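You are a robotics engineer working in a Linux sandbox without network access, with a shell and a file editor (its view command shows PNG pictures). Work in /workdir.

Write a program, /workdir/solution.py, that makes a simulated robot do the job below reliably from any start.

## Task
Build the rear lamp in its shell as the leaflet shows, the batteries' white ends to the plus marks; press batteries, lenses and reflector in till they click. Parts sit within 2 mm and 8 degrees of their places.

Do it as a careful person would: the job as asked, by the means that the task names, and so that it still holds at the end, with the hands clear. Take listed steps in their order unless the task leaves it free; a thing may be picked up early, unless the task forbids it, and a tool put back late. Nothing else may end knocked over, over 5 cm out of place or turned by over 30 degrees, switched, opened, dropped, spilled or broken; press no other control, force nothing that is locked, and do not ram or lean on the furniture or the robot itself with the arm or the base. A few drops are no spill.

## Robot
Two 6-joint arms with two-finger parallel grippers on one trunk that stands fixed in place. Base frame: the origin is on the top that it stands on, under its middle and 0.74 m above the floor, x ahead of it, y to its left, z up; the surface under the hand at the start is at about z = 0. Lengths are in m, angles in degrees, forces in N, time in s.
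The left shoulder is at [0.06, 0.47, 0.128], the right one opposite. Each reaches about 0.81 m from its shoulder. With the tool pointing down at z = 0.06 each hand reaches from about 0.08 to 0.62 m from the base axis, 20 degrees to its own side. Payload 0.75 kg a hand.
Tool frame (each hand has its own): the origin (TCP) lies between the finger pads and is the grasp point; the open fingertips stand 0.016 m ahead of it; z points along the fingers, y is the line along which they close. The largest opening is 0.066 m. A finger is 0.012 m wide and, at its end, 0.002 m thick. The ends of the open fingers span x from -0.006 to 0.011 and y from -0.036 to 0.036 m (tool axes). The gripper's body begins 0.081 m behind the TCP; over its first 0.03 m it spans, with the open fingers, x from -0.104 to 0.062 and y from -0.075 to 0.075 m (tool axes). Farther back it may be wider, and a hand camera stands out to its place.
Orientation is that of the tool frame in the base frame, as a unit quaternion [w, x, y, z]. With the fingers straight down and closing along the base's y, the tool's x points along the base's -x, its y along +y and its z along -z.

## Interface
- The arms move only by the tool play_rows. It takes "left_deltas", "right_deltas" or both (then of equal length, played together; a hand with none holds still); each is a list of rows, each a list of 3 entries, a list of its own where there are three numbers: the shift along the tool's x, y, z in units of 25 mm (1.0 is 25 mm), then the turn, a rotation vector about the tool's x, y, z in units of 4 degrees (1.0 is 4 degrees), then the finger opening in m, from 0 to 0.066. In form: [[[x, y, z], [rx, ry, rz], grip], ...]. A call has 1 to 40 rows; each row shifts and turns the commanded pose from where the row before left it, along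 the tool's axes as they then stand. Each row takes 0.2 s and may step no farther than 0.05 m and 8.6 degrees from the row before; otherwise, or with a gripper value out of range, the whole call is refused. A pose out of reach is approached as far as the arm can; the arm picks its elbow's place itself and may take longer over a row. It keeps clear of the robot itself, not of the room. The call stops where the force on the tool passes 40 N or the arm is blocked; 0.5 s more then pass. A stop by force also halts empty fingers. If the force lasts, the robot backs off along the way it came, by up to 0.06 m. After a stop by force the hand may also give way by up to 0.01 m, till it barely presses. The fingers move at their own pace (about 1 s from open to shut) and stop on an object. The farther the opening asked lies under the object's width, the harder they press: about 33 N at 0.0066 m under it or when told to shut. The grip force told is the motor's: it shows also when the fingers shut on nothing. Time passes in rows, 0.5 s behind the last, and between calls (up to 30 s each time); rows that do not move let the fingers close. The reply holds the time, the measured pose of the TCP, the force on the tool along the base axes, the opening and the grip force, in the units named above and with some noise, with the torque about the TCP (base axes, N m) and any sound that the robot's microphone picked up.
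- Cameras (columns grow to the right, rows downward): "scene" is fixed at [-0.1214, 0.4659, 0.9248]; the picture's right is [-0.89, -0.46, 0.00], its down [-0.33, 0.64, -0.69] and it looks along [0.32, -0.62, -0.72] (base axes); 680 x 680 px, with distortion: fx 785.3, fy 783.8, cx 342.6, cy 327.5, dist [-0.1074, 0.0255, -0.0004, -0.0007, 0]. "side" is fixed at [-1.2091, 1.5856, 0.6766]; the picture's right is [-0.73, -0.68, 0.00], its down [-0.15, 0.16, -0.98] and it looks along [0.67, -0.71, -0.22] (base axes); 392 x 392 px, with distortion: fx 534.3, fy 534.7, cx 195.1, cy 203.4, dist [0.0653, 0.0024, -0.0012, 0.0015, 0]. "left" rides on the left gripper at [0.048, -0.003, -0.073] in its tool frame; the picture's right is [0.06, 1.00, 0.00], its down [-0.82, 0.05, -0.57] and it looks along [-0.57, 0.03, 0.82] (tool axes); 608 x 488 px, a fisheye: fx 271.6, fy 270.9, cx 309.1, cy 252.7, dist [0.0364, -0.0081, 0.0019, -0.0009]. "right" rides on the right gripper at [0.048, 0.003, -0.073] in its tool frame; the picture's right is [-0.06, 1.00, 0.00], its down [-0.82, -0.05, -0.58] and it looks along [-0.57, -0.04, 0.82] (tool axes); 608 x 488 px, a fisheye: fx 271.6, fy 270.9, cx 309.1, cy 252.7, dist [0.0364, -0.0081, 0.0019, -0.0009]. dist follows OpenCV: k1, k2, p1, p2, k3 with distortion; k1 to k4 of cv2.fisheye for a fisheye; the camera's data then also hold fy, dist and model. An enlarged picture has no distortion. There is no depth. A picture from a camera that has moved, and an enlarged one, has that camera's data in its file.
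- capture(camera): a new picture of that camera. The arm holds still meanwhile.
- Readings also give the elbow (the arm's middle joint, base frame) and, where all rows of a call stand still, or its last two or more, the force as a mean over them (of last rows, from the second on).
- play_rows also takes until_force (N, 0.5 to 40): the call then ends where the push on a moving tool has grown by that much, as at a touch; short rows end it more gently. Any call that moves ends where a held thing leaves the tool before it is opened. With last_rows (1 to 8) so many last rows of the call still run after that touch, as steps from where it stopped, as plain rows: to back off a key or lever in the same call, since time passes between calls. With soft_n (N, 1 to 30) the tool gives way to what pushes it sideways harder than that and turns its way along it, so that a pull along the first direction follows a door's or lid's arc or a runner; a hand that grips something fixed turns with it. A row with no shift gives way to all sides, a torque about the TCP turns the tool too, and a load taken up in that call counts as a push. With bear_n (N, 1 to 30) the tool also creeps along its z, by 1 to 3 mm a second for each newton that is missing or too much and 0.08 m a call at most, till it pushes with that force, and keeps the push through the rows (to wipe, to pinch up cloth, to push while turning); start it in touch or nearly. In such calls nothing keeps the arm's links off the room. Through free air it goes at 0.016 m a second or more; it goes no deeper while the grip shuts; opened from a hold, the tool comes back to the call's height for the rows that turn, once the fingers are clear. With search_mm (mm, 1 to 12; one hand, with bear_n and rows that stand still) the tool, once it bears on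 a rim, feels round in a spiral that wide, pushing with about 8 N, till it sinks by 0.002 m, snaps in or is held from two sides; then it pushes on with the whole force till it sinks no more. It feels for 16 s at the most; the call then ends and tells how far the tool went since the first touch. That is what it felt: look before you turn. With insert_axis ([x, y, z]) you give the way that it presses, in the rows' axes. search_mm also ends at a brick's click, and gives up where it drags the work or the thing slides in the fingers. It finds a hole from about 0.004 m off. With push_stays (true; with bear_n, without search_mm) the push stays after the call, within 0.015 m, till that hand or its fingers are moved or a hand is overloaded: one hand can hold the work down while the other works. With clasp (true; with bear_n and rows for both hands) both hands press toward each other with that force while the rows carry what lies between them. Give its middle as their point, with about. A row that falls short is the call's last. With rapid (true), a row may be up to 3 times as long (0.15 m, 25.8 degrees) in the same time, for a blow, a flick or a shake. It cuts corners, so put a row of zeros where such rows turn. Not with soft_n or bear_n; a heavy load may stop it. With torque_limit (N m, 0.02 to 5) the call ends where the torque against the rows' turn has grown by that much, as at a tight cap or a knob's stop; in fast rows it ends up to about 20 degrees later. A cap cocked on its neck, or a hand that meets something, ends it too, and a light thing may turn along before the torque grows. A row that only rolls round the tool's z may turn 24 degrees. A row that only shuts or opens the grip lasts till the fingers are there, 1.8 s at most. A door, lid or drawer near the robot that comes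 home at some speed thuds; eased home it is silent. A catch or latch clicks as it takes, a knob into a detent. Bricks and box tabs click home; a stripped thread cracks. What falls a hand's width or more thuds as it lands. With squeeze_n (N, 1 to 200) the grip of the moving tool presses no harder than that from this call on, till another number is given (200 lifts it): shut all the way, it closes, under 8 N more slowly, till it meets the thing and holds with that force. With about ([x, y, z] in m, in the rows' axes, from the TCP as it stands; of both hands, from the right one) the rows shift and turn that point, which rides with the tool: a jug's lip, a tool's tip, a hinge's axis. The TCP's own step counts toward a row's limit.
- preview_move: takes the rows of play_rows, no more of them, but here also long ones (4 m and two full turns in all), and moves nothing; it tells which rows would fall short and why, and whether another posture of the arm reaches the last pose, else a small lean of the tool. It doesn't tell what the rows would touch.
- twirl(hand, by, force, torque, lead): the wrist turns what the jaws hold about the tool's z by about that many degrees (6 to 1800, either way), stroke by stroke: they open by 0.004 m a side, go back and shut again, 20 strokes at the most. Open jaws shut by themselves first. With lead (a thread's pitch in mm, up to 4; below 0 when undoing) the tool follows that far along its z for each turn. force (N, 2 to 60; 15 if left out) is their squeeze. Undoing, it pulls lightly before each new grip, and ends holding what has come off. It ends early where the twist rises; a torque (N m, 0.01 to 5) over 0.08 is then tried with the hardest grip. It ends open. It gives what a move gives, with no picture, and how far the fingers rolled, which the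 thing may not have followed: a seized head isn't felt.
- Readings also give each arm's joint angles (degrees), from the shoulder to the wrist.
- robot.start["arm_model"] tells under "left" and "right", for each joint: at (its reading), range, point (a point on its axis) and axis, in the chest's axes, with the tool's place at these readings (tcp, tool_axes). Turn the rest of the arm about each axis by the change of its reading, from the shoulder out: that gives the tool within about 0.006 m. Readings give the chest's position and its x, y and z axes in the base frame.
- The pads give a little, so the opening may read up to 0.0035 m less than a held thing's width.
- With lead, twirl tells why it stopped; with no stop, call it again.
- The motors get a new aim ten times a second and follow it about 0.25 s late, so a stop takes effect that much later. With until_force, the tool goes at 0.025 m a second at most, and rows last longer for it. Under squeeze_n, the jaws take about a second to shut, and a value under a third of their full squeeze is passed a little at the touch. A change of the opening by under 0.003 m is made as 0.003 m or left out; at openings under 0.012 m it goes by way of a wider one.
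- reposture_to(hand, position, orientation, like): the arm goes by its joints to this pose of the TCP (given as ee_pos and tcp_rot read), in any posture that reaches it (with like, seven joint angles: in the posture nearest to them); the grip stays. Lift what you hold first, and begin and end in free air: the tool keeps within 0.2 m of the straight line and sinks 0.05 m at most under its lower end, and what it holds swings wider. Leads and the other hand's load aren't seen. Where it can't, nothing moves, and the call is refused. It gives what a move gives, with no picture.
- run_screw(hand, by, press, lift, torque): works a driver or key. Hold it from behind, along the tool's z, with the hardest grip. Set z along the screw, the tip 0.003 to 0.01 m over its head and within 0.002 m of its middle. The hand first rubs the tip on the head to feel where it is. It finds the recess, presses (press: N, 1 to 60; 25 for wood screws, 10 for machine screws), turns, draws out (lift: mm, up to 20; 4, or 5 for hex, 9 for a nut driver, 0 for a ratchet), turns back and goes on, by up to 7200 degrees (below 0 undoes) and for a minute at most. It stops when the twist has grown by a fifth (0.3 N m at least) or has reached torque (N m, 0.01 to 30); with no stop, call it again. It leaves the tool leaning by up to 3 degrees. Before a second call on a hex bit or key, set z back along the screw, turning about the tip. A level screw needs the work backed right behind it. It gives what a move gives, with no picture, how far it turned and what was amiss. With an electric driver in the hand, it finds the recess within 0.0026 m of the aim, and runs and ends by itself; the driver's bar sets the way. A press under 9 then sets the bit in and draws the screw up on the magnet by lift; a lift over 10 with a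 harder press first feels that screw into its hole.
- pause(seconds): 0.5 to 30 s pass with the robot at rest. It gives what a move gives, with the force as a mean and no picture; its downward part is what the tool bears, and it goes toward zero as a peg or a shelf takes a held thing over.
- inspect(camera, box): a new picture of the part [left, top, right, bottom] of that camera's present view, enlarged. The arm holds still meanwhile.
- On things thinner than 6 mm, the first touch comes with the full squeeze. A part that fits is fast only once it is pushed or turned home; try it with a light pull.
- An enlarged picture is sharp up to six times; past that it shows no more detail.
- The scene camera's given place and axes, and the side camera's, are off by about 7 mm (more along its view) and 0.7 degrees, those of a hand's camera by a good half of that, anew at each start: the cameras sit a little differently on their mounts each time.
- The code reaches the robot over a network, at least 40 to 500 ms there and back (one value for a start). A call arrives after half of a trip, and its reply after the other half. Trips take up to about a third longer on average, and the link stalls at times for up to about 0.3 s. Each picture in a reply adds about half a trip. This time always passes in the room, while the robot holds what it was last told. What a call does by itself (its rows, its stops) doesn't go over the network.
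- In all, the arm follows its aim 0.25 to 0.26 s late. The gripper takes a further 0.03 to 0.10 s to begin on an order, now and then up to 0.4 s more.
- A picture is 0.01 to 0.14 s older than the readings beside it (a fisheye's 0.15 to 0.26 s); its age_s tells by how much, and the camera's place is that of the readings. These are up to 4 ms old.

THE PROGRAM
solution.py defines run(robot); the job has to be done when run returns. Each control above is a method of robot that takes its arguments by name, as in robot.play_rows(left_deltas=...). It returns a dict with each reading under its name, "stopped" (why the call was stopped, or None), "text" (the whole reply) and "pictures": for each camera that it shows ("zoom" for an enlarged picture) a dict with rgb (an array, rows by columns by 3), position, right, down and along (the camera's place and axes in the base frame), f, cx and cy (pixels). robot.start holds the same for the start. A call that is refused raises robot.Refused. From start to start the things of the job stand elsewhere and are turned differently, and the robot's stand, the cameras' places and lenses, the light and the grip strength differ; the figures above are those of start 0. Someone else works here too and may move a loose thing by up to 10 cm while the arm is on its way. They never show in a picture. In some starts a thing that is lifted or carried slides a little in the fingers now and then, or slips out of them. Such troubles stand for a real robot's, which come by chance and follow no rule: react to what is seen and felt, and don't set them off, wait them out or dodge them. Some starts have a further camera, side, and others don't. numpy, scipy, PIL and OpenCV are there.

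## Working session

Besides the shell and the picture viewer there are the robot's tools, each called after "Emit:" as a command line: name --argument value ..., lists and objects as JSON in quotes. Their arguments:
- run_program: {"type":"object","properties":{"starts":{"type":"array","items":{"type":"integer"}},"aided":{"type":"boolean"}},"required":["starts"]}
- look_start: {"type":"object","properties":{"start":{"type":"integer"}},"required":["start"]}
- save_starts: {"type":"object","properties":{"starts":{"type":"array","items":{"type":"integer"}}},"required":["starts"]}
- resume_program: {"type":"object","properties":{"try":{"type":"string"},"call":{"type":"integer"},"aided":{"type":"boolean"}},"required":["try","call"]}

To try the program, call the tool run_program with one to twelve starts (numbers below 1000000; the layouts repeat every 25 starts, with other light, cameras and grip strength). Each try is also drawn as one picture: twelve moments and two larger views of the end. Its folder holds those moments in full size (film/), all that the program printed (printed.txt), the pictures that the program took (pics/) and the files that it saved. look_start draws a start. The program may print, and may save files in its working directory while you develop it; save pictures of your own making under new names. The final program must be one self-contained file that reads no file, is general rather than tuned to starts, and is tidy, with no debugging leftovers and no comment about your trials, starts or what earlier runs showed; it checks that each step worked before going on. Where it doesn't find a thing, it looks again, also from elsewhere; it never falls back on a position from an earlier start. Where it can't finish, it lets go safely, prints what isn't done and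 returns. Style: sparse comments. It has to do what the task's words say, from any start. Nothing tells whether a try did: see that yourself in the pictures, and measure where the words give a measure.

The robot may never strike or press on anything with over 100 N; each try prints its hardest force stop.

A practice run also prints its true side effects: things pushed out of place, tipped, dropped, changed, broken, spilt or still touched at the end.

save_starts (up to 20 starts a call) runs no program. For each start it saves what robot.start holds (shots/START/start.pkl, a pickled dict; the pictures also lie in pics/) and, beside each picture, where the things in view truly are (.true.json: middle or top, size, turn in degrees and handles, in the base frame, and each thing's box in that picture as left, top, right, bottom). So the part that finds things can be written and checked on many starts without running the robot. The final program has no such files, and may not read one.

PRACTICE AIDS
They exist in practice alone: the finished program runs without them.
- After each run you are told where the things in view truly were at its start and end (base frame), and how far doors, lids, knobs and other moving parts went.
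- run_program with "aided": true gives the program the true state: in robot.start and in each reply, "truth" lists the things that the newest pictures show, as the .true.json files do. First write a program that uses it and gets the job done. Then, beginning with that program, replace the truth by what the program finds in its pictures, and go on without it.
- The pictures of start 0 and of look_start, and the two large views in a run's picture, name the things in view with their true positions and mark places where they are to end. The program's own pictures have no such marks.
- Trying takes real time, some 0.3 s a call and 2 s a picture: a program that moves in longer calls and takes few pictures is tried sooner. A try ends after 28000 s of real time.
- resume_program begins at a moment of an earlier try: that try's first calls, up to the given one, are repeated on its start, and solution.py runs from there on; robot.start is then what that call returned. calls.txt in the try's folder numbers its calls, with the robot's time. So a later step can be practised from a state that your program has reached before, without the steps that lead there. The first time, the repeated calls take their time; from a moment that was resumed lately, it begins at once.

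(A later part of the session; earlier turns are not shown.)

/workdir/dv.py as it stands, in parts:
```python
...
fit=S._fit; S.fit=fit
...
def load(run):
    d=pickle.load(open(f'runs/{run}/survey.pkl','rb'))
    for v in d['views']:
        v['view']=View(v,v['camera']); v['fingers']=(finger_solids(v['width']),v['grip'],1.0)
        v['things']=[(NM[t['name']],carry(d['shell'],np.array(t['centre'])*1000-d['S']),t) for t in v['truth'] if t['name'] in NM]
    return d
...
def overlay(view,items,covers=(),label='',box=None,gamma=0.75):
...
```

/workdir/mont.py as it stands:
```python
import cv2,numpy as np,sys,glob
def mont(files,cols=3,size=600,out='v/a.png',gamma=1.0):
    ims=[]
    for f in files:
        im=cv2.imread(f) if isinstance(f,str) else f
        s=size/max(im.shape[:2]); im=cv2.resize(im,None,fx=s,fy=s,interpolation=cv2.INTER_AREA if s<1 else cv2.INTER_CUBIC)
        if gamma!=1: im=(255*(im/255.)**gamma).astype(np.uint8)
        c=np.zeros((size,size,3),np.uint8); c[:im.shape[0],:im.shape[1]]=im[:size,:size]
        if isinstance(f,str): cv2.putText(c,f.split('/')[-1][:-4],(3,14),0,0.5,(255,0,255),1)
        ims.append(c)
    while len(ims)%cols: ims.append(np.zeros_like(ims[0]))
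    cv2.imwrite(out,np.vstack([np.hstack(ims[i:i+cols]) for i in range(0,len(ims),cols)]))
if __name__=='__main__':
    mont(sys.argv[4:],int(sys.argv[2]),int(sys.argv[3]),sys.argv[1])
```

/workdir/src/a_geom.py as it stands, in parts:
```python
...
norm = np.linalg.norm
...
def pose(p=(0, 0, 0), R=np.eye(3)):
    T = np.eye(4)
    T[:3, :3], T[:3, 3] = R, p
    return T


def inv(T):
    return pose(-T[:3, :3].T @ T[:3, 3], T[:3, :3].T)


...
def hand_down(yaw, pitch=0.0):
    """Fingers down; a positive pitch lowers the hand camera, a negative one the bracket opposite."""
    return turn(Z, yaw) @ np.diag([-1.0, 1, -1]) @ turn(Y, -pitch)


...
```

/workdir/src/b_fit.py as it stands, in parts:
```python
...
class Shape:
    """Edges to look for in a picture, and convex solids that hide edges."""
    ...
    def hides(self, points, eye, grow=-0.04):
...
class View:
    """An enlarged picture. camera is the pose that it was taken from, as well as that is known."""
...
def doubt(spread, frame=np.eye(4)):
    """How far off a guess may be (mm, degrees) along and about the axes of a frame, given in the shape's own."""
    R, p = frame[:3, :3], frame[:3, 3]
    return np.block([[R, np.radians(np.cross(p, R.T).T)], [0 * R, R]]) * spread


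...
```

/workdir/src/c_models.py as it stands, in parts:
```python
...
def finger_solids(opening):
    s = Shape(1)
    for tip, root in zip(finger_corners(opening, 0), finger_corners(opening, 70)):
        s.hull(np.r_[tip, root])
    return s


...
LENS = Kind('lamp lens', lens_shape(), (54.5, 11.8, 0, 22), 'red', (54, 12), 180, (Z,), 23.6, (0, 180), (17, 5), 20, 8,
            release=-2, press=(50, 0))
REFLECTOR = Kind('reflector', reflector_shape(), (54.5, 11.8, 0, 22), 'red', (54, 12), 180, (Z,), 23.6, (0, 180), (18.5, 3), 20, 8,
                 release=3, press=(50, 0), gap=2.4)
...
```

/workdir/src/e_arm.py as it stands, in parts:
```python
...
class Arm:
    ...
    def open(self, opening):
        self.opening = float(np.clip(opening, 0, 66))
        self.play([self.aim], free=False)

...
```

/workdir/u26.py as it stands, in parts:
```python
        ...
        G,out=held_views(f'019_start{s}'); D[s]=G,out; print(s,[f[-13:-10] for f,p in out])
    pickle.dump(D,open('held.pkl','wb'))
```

```bash
cd /workdir && cat > u27.py <<'E'
from dv import *
import sys
D=pickle.load(open('held.pkl','rb'))
class Out(Shape):
    def edges(self, eye):
        rows=Shape.edges(self,eye)
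        rim=~self.hides(2*rows[:,:3]-eye,eye)|(norm(rows[:,:2],axis=1)<8)
        rows=rows[rim].copy(); rows[:,6]=np.where(abs(rows[:,4])>0.99,self.ends,1)*np.where(norm(rows[:,:2],axis=1)<8,2,1)
        return rows
def outl(kind,ends):
    o=Out(2); o.__dict__.update(kind.shape.__dict__); o.ends=ends; return o
def see(kind,shape,v,held):
    least,best=0.3,None
    for wide in (1,3,8):
        spread=(1.2*wide,0.3,1.2*wide,0.7,2.5*wide,0.7)
        T,sc=fit(shape,v,held,doubt(spread,inv(held)),[(finger_solids(23),np.eye(4),1.0)],1500*wide)
        if sc>least: least,best=sc+0.04,(T,sc)
    return best
ims=[]
for s,(G,out) in D.items():
    for f,p in out:
        v=View(p,inv(G)); n=int(f[-13:-10])
        if abs(-p['cy']/p['f']+1.05)>0.03 or (608-p['cy'])/p['f']<0.3: continue
        kind=REFLECTOR if n>{0:430,1:330,3:420,5:470}[s] else LENS
        line=f'{s} {n} {kind.name[:4]}'
        for shape in (kind.shape,outl(kind,1),outl(kind,3)):
            R=[]
            for pitch in (0,-10,10):
                held=inv(pose(kind.hold[0]*Z,hand_down(0,pitch))@pose(kind.hold[1]*Z))
                r=see(kind,shape,v,held)
                if r: R.append(r)
            if not R: line+='  ----'; continue
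            T,sc=max(R,key=lambda r:r[1])
            line+='  | %.2f x %5.1f y %4.1f z %4.1f pitch %5.1f'%(sc,*T[:3,3],np.degrees(np.arcsin(T[2,0])))
        print(line)
        ims.append(overlay(v,[(shape,T)],[(finger_solids(23),np.eye(4),1.0)],f'{s} {n}')[:,200:600])
pickle.dump(ims,open('v/ims.pkl','wb'))
E
python3 u27.py
```

```text
0 305 lamp  | 0.56 x   1.0 y -0.1 z 10.0 pitch   0.9  | 0.68 x   1.1 y -0.1 z 10.0 pitch   1.0  | 0.71 x   1.1 y -0.1 z  9.9 pitch   1.0
0 308 lamp  | 0.55 x   2.3 y  0.0 z 12.6 pitch   7.2  | 0.66 x   0.9 y -0.0 z  9.8 pitch   1.3  | 0.62 x   0.3 y  0.1 z 10.8 pitch   0.5
0 311 lamp  | 0.56 x   0.8 y -0.1 z 12.0 pitch   1.8  | 0.59 x   0.7 y -0.1 z 11.9 pitch   1.8  | 0.62 x   2.3 y  0.0 z  9.1 pitch   0.5
0 320 lamp  | 0.61 x   2.4 y -0.2 z  8.1 pitch   2.1  | 0.71 x   2.4 y -0.2 z  8.1 pitch   2.1  | 0.74 x   2.4 y -0.2 z  8.1 pitch   2.1
0 324 lamp  | 0.51 x   0.8 y -0.1 z 11.9 pitch   1.9  | 0.68 x   2.3 y -0.2 z  8.3 pitch   2.0  | 0.72 x   2.3 y -0.1 z  8.3 pitch   2.0
0 347 lamp  | 0.63 x   1.7 y -0.2 z  8.3 pitch  -0.2  | 0.71 x   1.8 y -0.1 z  8.2 pitch  -0.3  | 0.58 x  -0.3 y  0.2 z 10.8 pitch  -2.2
0 351 lamp  | 0.57 x   0.7 y  0.1 z 10.4 pitch  -2.5  | 0.65 x   1.0 y  0.0 z  9.4 pitch  -1.1  | 0.61 x  -0.2 y  0.2 z 11.0 pitch  -2.3
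0 363 lamp  | 0.58 x   0.6 y -0.1 z 11.0 pitch  -0.4  | 0.66 x   1.7 y -0.2 z  8.1 pitch  -1.0  | 0.69 x   1.8 y -0.2 z  8.0 pitch  -1.0
0 367 lamp  | 0.59 x   0.6 y  0.1 z  9.5 pitch  -1.9  | 0.66 x   0.8 y  0.1 z  9.3 pitch  -1.8  | 0.61 x  -0.4 y  0.2 z 10.8 pitch  -2.9
0 379 lamp  | 0.64 x   1.2 y -0.2 z  8.1 pitch  -2.7  | 0.72 x   1.2 y -0.2 z  8.0 pitch  -2.7  | 0.74 x   1.2 y -0.2 z  8.0 pitch  -2.8
0 383 lamp  | 0.56 x   0.1 y  0.0 z  9.8 pitch  -3.7  | 0.57 x  -1.5 y -0.2 z 11.8 pitch  -5.9  | 0.63 x   0.0 y  0.1 z  9.8 pitch  -4.3
0 407 lamp  | 0.59 x  -0.3 y  0.1 z  9.6 pitch  -5.7  | 0.68 x   0.9 y -0.2 z  7.9 pitch  -4.4  | 0.69 x  -0.4 y  0.1 z  9.7 pitch  -6.0
0 411 lamp  | 0.59 x   0.3 y -0.1 z 11.1 pitch  -2.6  | 0.65 x  -0.2 y  0.1 z  9.5 pitch  -5.5  | 0.68 x  -0.3 y  0.1 z  9.5 pitch  -5.6
0 423 lamp  | 0.60 x  -1.2 y  0.2 z 10.6 pitch  -6.6  | 0.70 x   0.9 y -0.1 z  8.0 pitch  -4.5  | 0.73 x   0.9 y -0.1 z  8.0 pitch  -4.5
0 448 refl  | 0.66 x  -4.6 y  0.1 z 17.1 pitch -10.5  | 0.80 x  -4.6 y  0.1 z 17.1 pitch -10.3  | 0.75 x  -4.6 y  0.2 z 17.1 pitch -10.3
0 451 refl  | 0.59 x  -4.7 y  0.2 z 16.3 pitch  -8.4  | 0.72 x  -3.2 y  0.4 z 15.5 pitch  -9.5  | 0.73 x  -3.2 y  0.5 z 15.6 pitch  -9.5
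0 455 refl  | 0.63 x  -3.7 y  0.2 z 16.5 pitch -10.5  | 0.75 x  -3.7 y  0.2 z 16.5 pitch -10.3  | 0.75 x  -3.2 y  0.4 z 16.2 pitch -10.7
0 473 refl  | 0.57 x  -2.3 y  0.1 z 16.3 pitch  -7.1  | 0.70 x  -1.5 y  0.2 z 15.8 pitch  -7.4  | 0.72 x  -1.5 y  0.3 z 15.8 pitch  -7.4
0 477 refl  | 0.58 x  -2.4 y  0.2 z 15.4 pitch  -7.0  | 0.73 x  -1.5 y  0.2 z 15.8 pitch  -6.3  | 0.71 x  -1.1 y  0.2 z 15.7 pitch  -6.4
0 514 refl  | 0.55 x   0.2 y -0.2 z 13.7 pitch  -0.8  | 0.75 x   4.0 y -0.2 z 13.0 pitch  -1.4  | 0.75 x   4.0 y -0.2 z 12.9 pitch  -1.3
0 518 refl  | 0.64 x   0.6 y  0.2 z 15.4 pitch  -1.1  | 0.77 x   0.5 y  0.2 z 15.3 pitch  -1.0  | 0.78 x   0.5 y  0.2 z 15.3 pitch  -1.0
0 527 refl  | 0.63 x   0.5 y  0.1 z 15.5 pitch  -1.0  | 0.75 x   0.3 y  0.2 z 15.5 pitch  -0.7  | 0.76 x   0.3 y  0.2 z 15.6 pitch  -0.7
1 296 lamp  | 0.58 x  -0.0 y  0.1 z 11.8 pitch   0.0  | 0.69 x   0.4 y  0.0 z 11.3 pitch   0.3  | 0.71 x   0.4 y -0.1 z 11.3 pitch   0.3
1 299 lamp  | 0.60 x  -0.5 y  0.1 z 12.2 pitch   0.1  | 0.65 x  -0.5 y  0.1 z 12.3 pitch   0.1  | 0.68 x  -0.5 y  0.1 z 12.2 pitch   0.1
1 304 lamp  | 0.60 x  -0.7 y -0.1 z 15.2 pitch   1.7  | 0.64 x  -0.5 y  0.1 z 12.6 pitch  -0.2  | 0.69 x  -0.0 y  0.1 z 12.0 pitch  -0.0
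1 312 lamp  | 0.63 x   0.5 y -0.2 z 11.1 pitch   0.6  | 0.71 x   0.5 y -0.2 z 11.1 pitch   0.7  | 0.74 x   0.5 y -0.2 z 11.1 pitch   0.7
1 339 refl  | 0.68 x  -1.5 y  0.0 z 15.3 pitch  -3.3  | 0.81 x  -2.6 y -0.1 z 14.5 pitch  -4.1  | 0.76 x  -2.6 y -0.2 z 14.5 pitch  -4.2
1 342 refl  | 0.64 x  -1.0 y  0.1 z 15.0 pitch  -3.3  | 0.72 x   0.9 y  0.2 z 12.7 pitch  -6.2  | 0.74 x   0.9 y  0.0 z 12.7 pitch  -6.2
1 347 refl  | 0.63 x  -1.1 y  0.1 z 15.0 pitch  -3.3  | 0.71 x   1.1 y  0.2 z 12.6 pitch  -6.4  | 0.73 x   1.1 y  0.0 z 12.6 pitch  -6.4
1 354 refl  | 0.64 x  -1.5 y  0.2 z 13.7 pitch  -4.3  | 0.77 x  -1.6 y  0.1 z 13.6 pitch  -4.4  | 0.74 x  -1.5 y  0.0 z 13.6 pitch  -4.5
3 375 lamp  | 0.59 x   3.0 y  0.1 z 13.0 pitch  10.3  | 0.64 x   3.5 y  0.1 z 12.5 pitch  10.5  | 0.66 x   3.5 y  0.1 z 12.5 pitch  10.6
3 378 lamp  | 0.65 x   3.6 y -0.2 z 12.3 pitch  10.1  | 0.76 x   3.6 y -0.2 z 12.5 pitch  10.6  | 0.79 x   3.6 y -0.2 z 12.5 pitch  10.6
3 382 lamp  | 0.63 x   3.5 y -0.2 z 12.5 pitch  11.0  | 0.74 x   3.6 y -0.2 z 12.4 pitch  10.8  | 0.77 x   3.6 y -0.2 z 12.4 pitch  10.8
3 395 lamp  | 0.65 x   4.7 y -0.0 z 11.2 pitch  11.7  | 0.75 x   3.6 y -0.2 z 12.4 pitch  10.7  | 0.79 x   3.6 y -0.2 z 12.4 pitch  10.7
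3 404 lamp  | 0.59 x   3.0 y -0.2 z 13.0 pitch   9.9  | 0.70 x   3.0 y -0.2 z 13.2 pitch  10.3  | 0.76 x   3.0 y -0.2 z 13.2 pitch  10.4
3 428 refl  | 0.70 x  -0.0 y -0.1 z 16.4 pitch  -0.2  | 0.81 x  -0.1 y -0.0 z 16.3 pitch   0.0  | 0.79 x  -0.1 y  0.0 z 16.3 pitch  -0.1
3 431 refl  | 0.63 x   0.4 y -0.0 z 15.9 pitch  -0.3  | 0.84 x  -0.3 y -0.0 z 15.9 pitch   0.3  | 0.86 x  -0.3 y  0.1 z 15.9 pitch   0.3
3 435 refl  | 0.68 x  -0.2 y -0.1 z 16.1 pitch  -0.3  | 0.80 x  -0.2 y -0.0 z 16.2 pitch  -0.3  | 0.82 x  -0.2 y  0.1 z 16.2 pitch  -0.3
3 451 refl  | 0.70 x  -1.9 y -0.1 z 15.9 pitch  -5.7  | 0.87 x  -1.9 y -0.0 z 15.9 pitch  -5.6  | 0.89 x  -1.9 y -0.0 z 15.9 pitch  -5.6
3 455 refl  | 0.67 x  -0.9 y -0.0 z 15.3 pitch  -5.7  | 0.83 x  -1.5 y -0.0 z 15.6 pitch  -5.7  | 0.85 x  -1.4 y  0.0 z 15.6 pitch  -5.6
3 474 refl  | 0.68 x  -3.1 y -0.1 z 15.4 pitch  -9.6  | 0.85 x  -3.1 y -0.0 z 15.2 pitch  -9.3  | 0.87 x  -3.1 y  0.0 z 15.2 pitch  -9.3
5 415 lamp  | 0.66 x   0.6 y -0.2 z 10.8 pitch   0.5  | 0.76 x   0.6 y -0.2 z 10.8 pitch   0.6  | 0.77 x   0.6 y -0.2 z 10.8 pitch   0.6
5 454 lamp  | 0.56 x  -1.2 y -0.2 z 17.6 pitch  -0.8  | 0.59 x  -1.3 y -0.2 z 17.5 pitch  -1.0  | 0.55 x  -0.4 y -0.3 z 16.4 pitch  -0.8
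5 457 lamp  | 0.55 x  -0.6 y -0.2 z 15.1 pitch  -0.9  | 0.59 x   0.1 y -0.3 z 15.7 pitch  -0.1  | 0.62 x   2.8 y -0.3 z 14.6 pitch  -1.9
5 461 lamp  | 0.48 x  -0.4 y -0.1 z 16.5 pitch  -1.5  | 0.58 x   0.1 y  0.0 z 15.9 pitch  -0.0  | 0.51 x  -1.7 y -0.2 z 12.3 pitch  -8.4
5 483 refl  | 0.59 x  -1.2 y -0.2 z 15.9 pitch  -1.2  | 0.78 x  -0.4 y -0.2 z 15.6 pitch  -1.6  | 0.72 x  -0.1 y -0.4 z 15.5 pitch  -1.8
5 501 refl  | 0.60 x  -1.0 y -0.2 z 15.1 pitch  -3.0  | 0.75 x  -1.0 y -0.2 z 15.0 pitch  -3.1  | 0.76 x  -1.0 y -0.2 z 15.0 pitch  -3.1
```

```bash
cd /workdir && python3 -c "
from mont import mont
mont(['runs/019_start0/pics/434_zoom.png','runs/019_start0/pics/305_zoom.png','runs/019_start5/pics/457_zoom.png'],3,500)"
```

```text
(no output)
```

View /workdir/v/a.png

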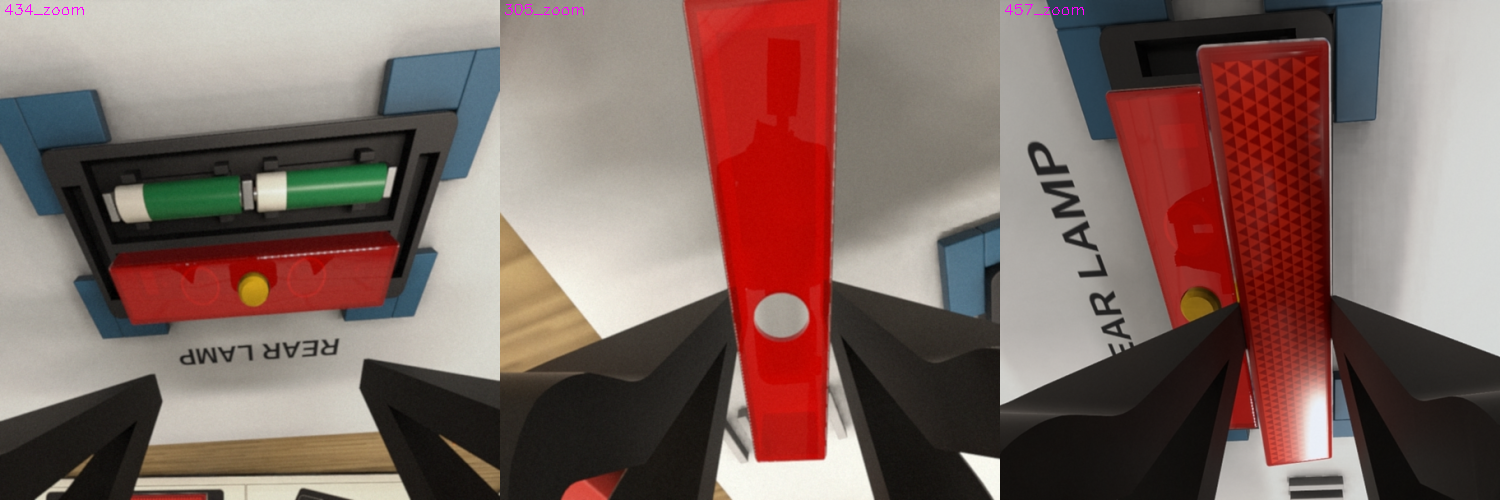

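```bash
cd /workdir && python3 lg.py 019 | cut -c1-1500; awk '$1>=110 && $1<=120' runs/019_start3/log.txt | cut -c1-130 | awk '!/held/ || NR%3==0' | head -60
```

```text
== 019_start0
 ? |  19 circuit board c1.41 t9. o.72 w10.6 e0.3 ? ? pv |  29 mirror cup c1.20 t15 o.74 !! 30 something is in the way of the fingers!! ? pv |  31 mirror cup c1.83 t15 o.75 w14.4 e0.1 ? |  41 mirror cup c0.00 t0. o.69 w13.7 e0.1 ? pv |  51 button c0.02 t0. o.71 w9.90 e0.1 ? pv |  61 battery c0.66 t13 o.50 w9.10 snap ? |  70 battery c0.01 t2. o.65 w9.10 snap ? |  79 lamp lens c0.16 t1. o.65 w22.8 e4.7 e7.9 e3.5 e7.0 e4.0 e1.0 snap ? pv | 103 reflector c0.78 t9. o.58 w23.2 e7.0 e8.2 e0.2 snap ? | 119 side lens c4.66 t36 o.71 w38.4 e0.6 snap x ? ? | 134 side lens c6.92 t40 pv restage 0.15 4.84 o.68 w38.4 ? | 138 side lens c5.07 t45 o.62 w38.4 e0.7 snap END 1047.90
   shell [0.51 0.56 0.68] fitted [0.61 0.68 0.71] held [0.51 0.55 0.63] fingers ['0.92'] low 278
== 019_start1
 ? |  19 circuit board c0.94 t7. o.78 w10.7 e0.1 ? |  28 mirror cup c0.09 t5. o.76 w14.4 e0.2 ? |  38 mirror cup c0.00 t0. o.78 w14.4 e0.1 ? |  48 button c0.01 t0. o.81 w10.4 e0.1 ? ? pv |  59 battery c0.07 t1. o.58 w9.20 snap ? ? |  69 battery c0.01 t1. o.57 w9.20 e0.2 snap ? |  79 lamp lens c0.14 t3. o.55 w22.9 e1.6 snap ? pv |  88 reflector c1.39 t7. o.58 w22.9 e1.7 snap ? ? |  99 side lens c16.54 t44 restage 3.62 5.12 o.74 w38.1 ? ? | 104 side lens c5.19 t44 o.66 w38.1 e0.6 snap x ? | 116 side lens c3.98 t33 o.76 !!117 something is in the way of the fingers!! ? | 118 side lens c28.64 t44 restage 18.14 4.85 o.72 w38.1 ? ? ? ? | 125 side lens c4.85 t44 o.79 w38.1 e0.6 snap END 1056.70
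   shell [0.52 0.55 0.69] fitted [0.58 0.64 0.71] held [0.58 0.6  0.71] fingers ['0.91'] low 169
== 019_start3
 ? |  19 circuit board c0.11 t0. o.84 w10.9 e0.1 ? pv |  28 mirror cup c0.31 t9. o.83 w13.6 e0.1 ? ? pv |  39 mirror cup c0.79 t15 o.85 w13.9 e0.1 ? |  49 button cinf t89 restage 0.00 4.50 o.65 w10.5 ? |  53 button c4.68 t46 o.73 w10.2 e0.1 ? |  63 battery c0.02 t1. o.56 w9.00 e0.3 snap ? pv |  73 battery c1.51 t15 o.62 w9.00 e0.4 snap ? | 103 lamp lens c0.59 t12 o.57 w22.9 e1.6 snap ? | 114 reflector c0.57 t3. o.70 w23.2 e11.1 e0.7 snap ? | 129 side lens c5.07 t44 o.69 w38.1 e0.3 snap ? | 141 side lens c5.10 t45 o.35 w0.00 !!142 the fingers missed the side lens!! x ? ? ? | 146 side lens c4.86 t44 o.70 w38.1 e0.1 snap END 1067.50
   shell [0.53 0.6  0.7 ] fitted [0.67 0.68 0.79] held [0.5  0.62 0.73] fingers ['0.92'] low 196
== 019_start5
 ? |  19 circuit board c0.13 t0. o.81 w10.8 e0.1 ? pv! pv |  28 mirror cup c3.21 t25 <['stops so far: 1', "stopped in row 8 (right hand): the arm was blocked (arm near the robot's body); the> !! 28 the arm stopped: stopped in row 8 (right hand): the arm was blocked (arm near the robot's body); the commanded pose is now the measured one!! ? pv! pv |  29 mirror cup c3.21 t25 o.87 <['stops so far: 2', "stopped in row 1 (right hand): the arm was blocked (arm near the robot's body); the> !! 30 the arm stopped: stopped in row 1 (right hand): the arm was blocked (arm near the robot's body); the commanded pose is now the measured one!! ? pv! pv |  31 mirror cup c3.17 t25 <['stops so far: 3', "stopped in row 4 (right hand): the arm was blocked (arm near the robot's body); the> !! 31 the arm stopped: stopped in row 4 (right hand): the arm was blocked (arm near the robot's body); the commanded pose is now the measured one!! ? pv! pv |  32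 mirror cup c3.18 t25 <['stops so far: 4', "stopped in row 4 (right hand): the arm was blocked (arm near the robot's body); the> !! 32 the arm stopped: stopped in row 4 (right hand): the arm was blocked (arm near the robot's body); the commanded pose is now the measured one!! ? pv! pv |  33 mirror cup c3.15 t25 o.86 <['stops so far: 5', "stopped in row 1 (right hand): the arm was blocked (arm near the robot's body); the> !! 34 the arm stopped: stopped in row 1 (right hand): the arm was blocked (arm near the robot's body); the commanded pose is now the m
   shell [0.06 0.54 0.68] fitted [0.57 0.64 0.72] held [0.54 0.6  0.73] fingers ['0.93'] low 250
110   shell 0.73 [-0.1   0.48  0.43  0.22 -1.44  0.07]
111   held 0.63 [ 0.01 -0.03  0.07  0.1  -0.06 -0.06]
111     low 12.39 [-0.5  -0.07  0.05 -0.48  0.  ] [ 1.4  0.4 -5.8]
111     low 13.33 [-0.16  1.52  0.4  -0.39  0.23] [-0.8  0.8  1.7]
111     low 11.15 [-0.77  0.48  0.01 -0.06  0.09] [-5.5 -3.9  0. ]
111     low 8.79 [-0.26 -0.43 -0.    0.2  -0.12] [0.  0.4 2.9]
111     low 8.79 [-0.26 -0.43 -0.    0.2  -0.12] [0.  0.4 2.9]
111     low 6.08 [ 0.02 -0.07  0.12  0.11 -0.11] [0.6 0.6 3.5]
111     low 4.91 [-0.11 -0.36  0.1   0.09  0.01] [0.5 0.6 3. ]
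111     low 2.95 [ 0.44  0.15 -0.16 -0.44 -0.04] [-0.4  0.5  2.2]
111     low 1.01 [-0.36 -0.13  0.01 -0.04  0.05] [-0.4 -0.6  4. ]
112   held 0.68 [ 1.05  0.24 -1.37  0.12  0.42  0.28]
112   engaged [0.34 0.39 1.59] [-0.3   0.48  1.57]
112     low 1.01 [ 0.  0. -0.  0.  0.] [-0.4 -0.6  4. ]
112     low -0.30 [ 0.16 -0.01 -0.07  0.08  0.13] [-1.7 -1.5  7.9]
112     low -0.78 [ 0.58  0.22 -0.01 -0.03  0.18] [-0.4  0.2 15.1]
112     low -1.10 [ 1.16  0.11  0.14 -0.31  0.06] [-0.8 -0.2 19.1]
112     low -1.10 [ 1.25  0.11  0.14 -0.32  0.06] [ 0.   0.4 17.5]
112    REPLY ['heard: snap'] None
112     low -1.80 [ 1.04  0.08  0.07 -0.24  0.07] [-2.3 -4.2 18.8]
113   shell 0.64 [ 0.1   0.59  0.   -0.34  0.43 -0.12]
113   fitted 0.72 [-0.   -0.02  0.35  0.18 -0.34  0.04]
113   fitted 0.72 [ 0.04 -0.04  0.36  0.37 -0.5   0.15]
114   ways [(0.28, [-0.1, -0.0, 1.0])]
114 reflector [ 379.14 -417.42   13.84] cost 0.57 tilt 3.93
115   over 0.70 [-0.18  0.34  0.65  0.69 -1.13  0.24]
115   at [-0.23  0.3  -1.59 -0.13  0.34  0.33] [0.8 0.6 3.2]
115   at [ 1.45  0.37  1.22 -0.03 -0.33  0.07] [-3.8 -0.5  0.3]
115   at [ 0.36 -0.   -0.71  0.03 -0.18 -0.34] [ 3.5 -0.1 -4.8]
115   width 23.20 33.30 [-0.18 -0.02 -1.    0.03 -0.04 -0.29]
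116   held 0.70 [-0.04 -0.07  0.03  0.01 -0.24  0.31]
117   shell 0.63 [ 0.33  0.3  -0.5  -0.68  0.82 -0.21]
118   held 0.63 [-0.19 -0.   -0.13  0.07 -0.24 -0.17]
119   shell 0.64 [ 0.41  0.68 -0.4  -0.81  1.18 -0.46]
120   held 0.63 [ 0.44  0.   -0.29  0.1  -0.22 -0.01]
120     low 14.68 [-1.17 -1.17  0.42 -0.63  0.28] [-4.7 -4.7 -0.4]
120     low 13.25 [ 0.56 -0.2  -0.23 -0.11  0.29] [-5.3 -5.9 -1.1]
120     low 11.20 [-0.32  0.9  -0.11  0.27  0.29] [-1.7 -1.1  2.4]
120     low 10.91 [ 1.45  0.89 -0.03 -0.13  0.09] [-0.8  0.6  1.1]
120     low 9.41 [ 1.45  0.95  0.12 -0.28  0.04] [0.8 1.  5.7]
120     low 8.21 [ 0.55  0.26  0.08 -0.3  -0.22] [2.7 3.  6.1]
120     low 8.21 [ 0.55  0.26  0.08 -0.3  -0.22] [2.7 3.  6.1]
120     low 8.11 [ 0.53  0.25  0.09 -0.31 -0.22] [ 2.   2.4 10.1]
120     low 8.05 [ 0.56  0.34 -0.04  0.31 -0.11] [-5.1 -4.9  1.3]
120     low 7.93 [ 0.54  0.39 -0.23  0.18  0.  ] [-1.7 -2.   6.4]
120     low 6.35 [ 0.68  0.67 -0.11  0.01  0.49] [-0.6 -1.9  7.1]
120     low 5.52 [ 0.46  0.43 -0.09 -0.25  0.44] [2.6 3.6 2.5]
120     low 4.51 [ 0.13  0.2   0.09 -0.31  0.38] [-0.5 -1.2 12.5]
120     low 4.81 [ 0.1   0.16 -0.12  0.18  0.23] [-5.7 -5.7  2. ]
120     low 4.70 [ 0.06  0.15 -0.12  0.22  0.17] [-6.1 -6.2  5.3]
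120     low 4.48 [0.07 0.23 0.03 0.07 0.14] [-1.8 -3.7 16.3]
```

```bash
cd /workdir && awk '$1>=29 && $1<=32' runs/019_start0/log.txt | cut -c1-130; awk '$1>=116 && $1<=120' runs/019_start1/log.txt | cut -c1-150;  python3 -c "
from mont import mont
mont(['runs/019_start0/o030.jpg','runs/019_start1/o117.jpg','runs/019_start1/o118.jpg','runs/019_start1/o099.jpg','runs/019_start3/o142.jpg','runs/019_start3/o141.jpg'],3,450)"
```

```text
 29   ways [(0.25, [-0.0, 0.0, 1.0])]
 29   preview [ 48.5   -3.68 140.92   2.31  57.76   2.63] every row is in reach
 29 mirror cup [ 181.49 -326.69    6.28] cost 1.20 tilt 15.00
 30   over 0.74 [-0.23 -0.   -0.08  0.5  -0.01  0.  ]
 30   at [-0.39 -0.76 -2.32  0.09  0.28  0.14] [-2.3 -1.4 16.4]
 30 TROUBLE something is in the way of the fingers
 31   ways [(0.18, [0.0, 0.0, 1.0])]
 31   preview [ 61.57  -6.79 144.63 -11.01  54.24 -35.34] every row is in reach
 31 mirror cup [ 181.54 -326.79    6.2 ] cost 1.83 tilt 15.23
 32   over 0.75 [-0.15  0.02 -0.54  0.38 -0.05 -0.  ]
 32   at [-0.12  0.83 -1.82  0.23  0.31  0.51] [-2.6 -1.6 16.8]
 32   width 14.40 32.90 [-0.47  0.82 -0.32  0.36  0.26  0.41]
116   ways [(0.21, [0.0, -1.0, 0.2]), (0.08, [-0.0, 1.0, -0.2]), (-0.12, [-0.1, 0.6, -0.8])]
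116 side lens [359.    -1.78   4.91] cost 3.98 tilt 33.12
117   over 0.76 [ 0.16 -0.51  0.68 -2.85  1.4  -0.64]
117   at [ 0.91  0.33 -4.43 -0.24  0.31 -0.29] [-0.9 -1.6  1.9]
117   at [ 1.26 -0.1  -2.77 -0.36 -0.15  0.03] [-3.9 -5.3  7.1]
117   at [ 1.09 -0.13 -2.56 -0.18  0.05 -0.08] [-8.8 -9.7 10.3]
117 TROUBLE something is in the way of the fingers
118   ways [(0.27, [0.0, -1.0, 0.3]), (0.1, [-0.0, 1.0, -0.3]), (-0.2, [0.0, -0.6, -0.8])]
118 side lens [359.    -1.79   6.04] cost 28.64 tilt 44.95
118   restage 18.14 4.85 [[239.0, -230.0, 5.0], [402.0, -352.0, 5.0], [404.0, -75.0, 5.0]]
119   over 0.72 [ 0.22  0.43 -0.39  1.2  -0.18 -0.2 ]
119   at [ 0.06  0.47 -6.46 -0.27  0.24  0.3 ] [-0.7 -2.   1.8]
119   at [-1.36 -0.38 -2.14 -0.49  0.31  0.29] [-0.5  0.7  2.3]
119   at [-1.04  0.37 -0.18  0.09 -0.05 -0.05] [ -7.4 -12.2   1.9]
119   at [-1.04  0.28 -0.18  0.07 -0.03  0.04] [ 8.1 13.2  4.7]
119   at [-0.94  0.26 -0.28  0.02 -0.04  0.04] [3.6 3.9 1.5]
119   width 38.10 32.60 [-1.05 -0.04 -0.17 -0.05  0.01  0.09]
120   held 0.69 [-0.12  0.03  0.12 -0.28 -0.36  0.42]
120   held 0.69 [-0.12  0.03  0.13 -0.28 -0.37  0.42]
120   held 0.69 [-0.12  0.03  0.13 -0.28 -0.37  0.42]
```

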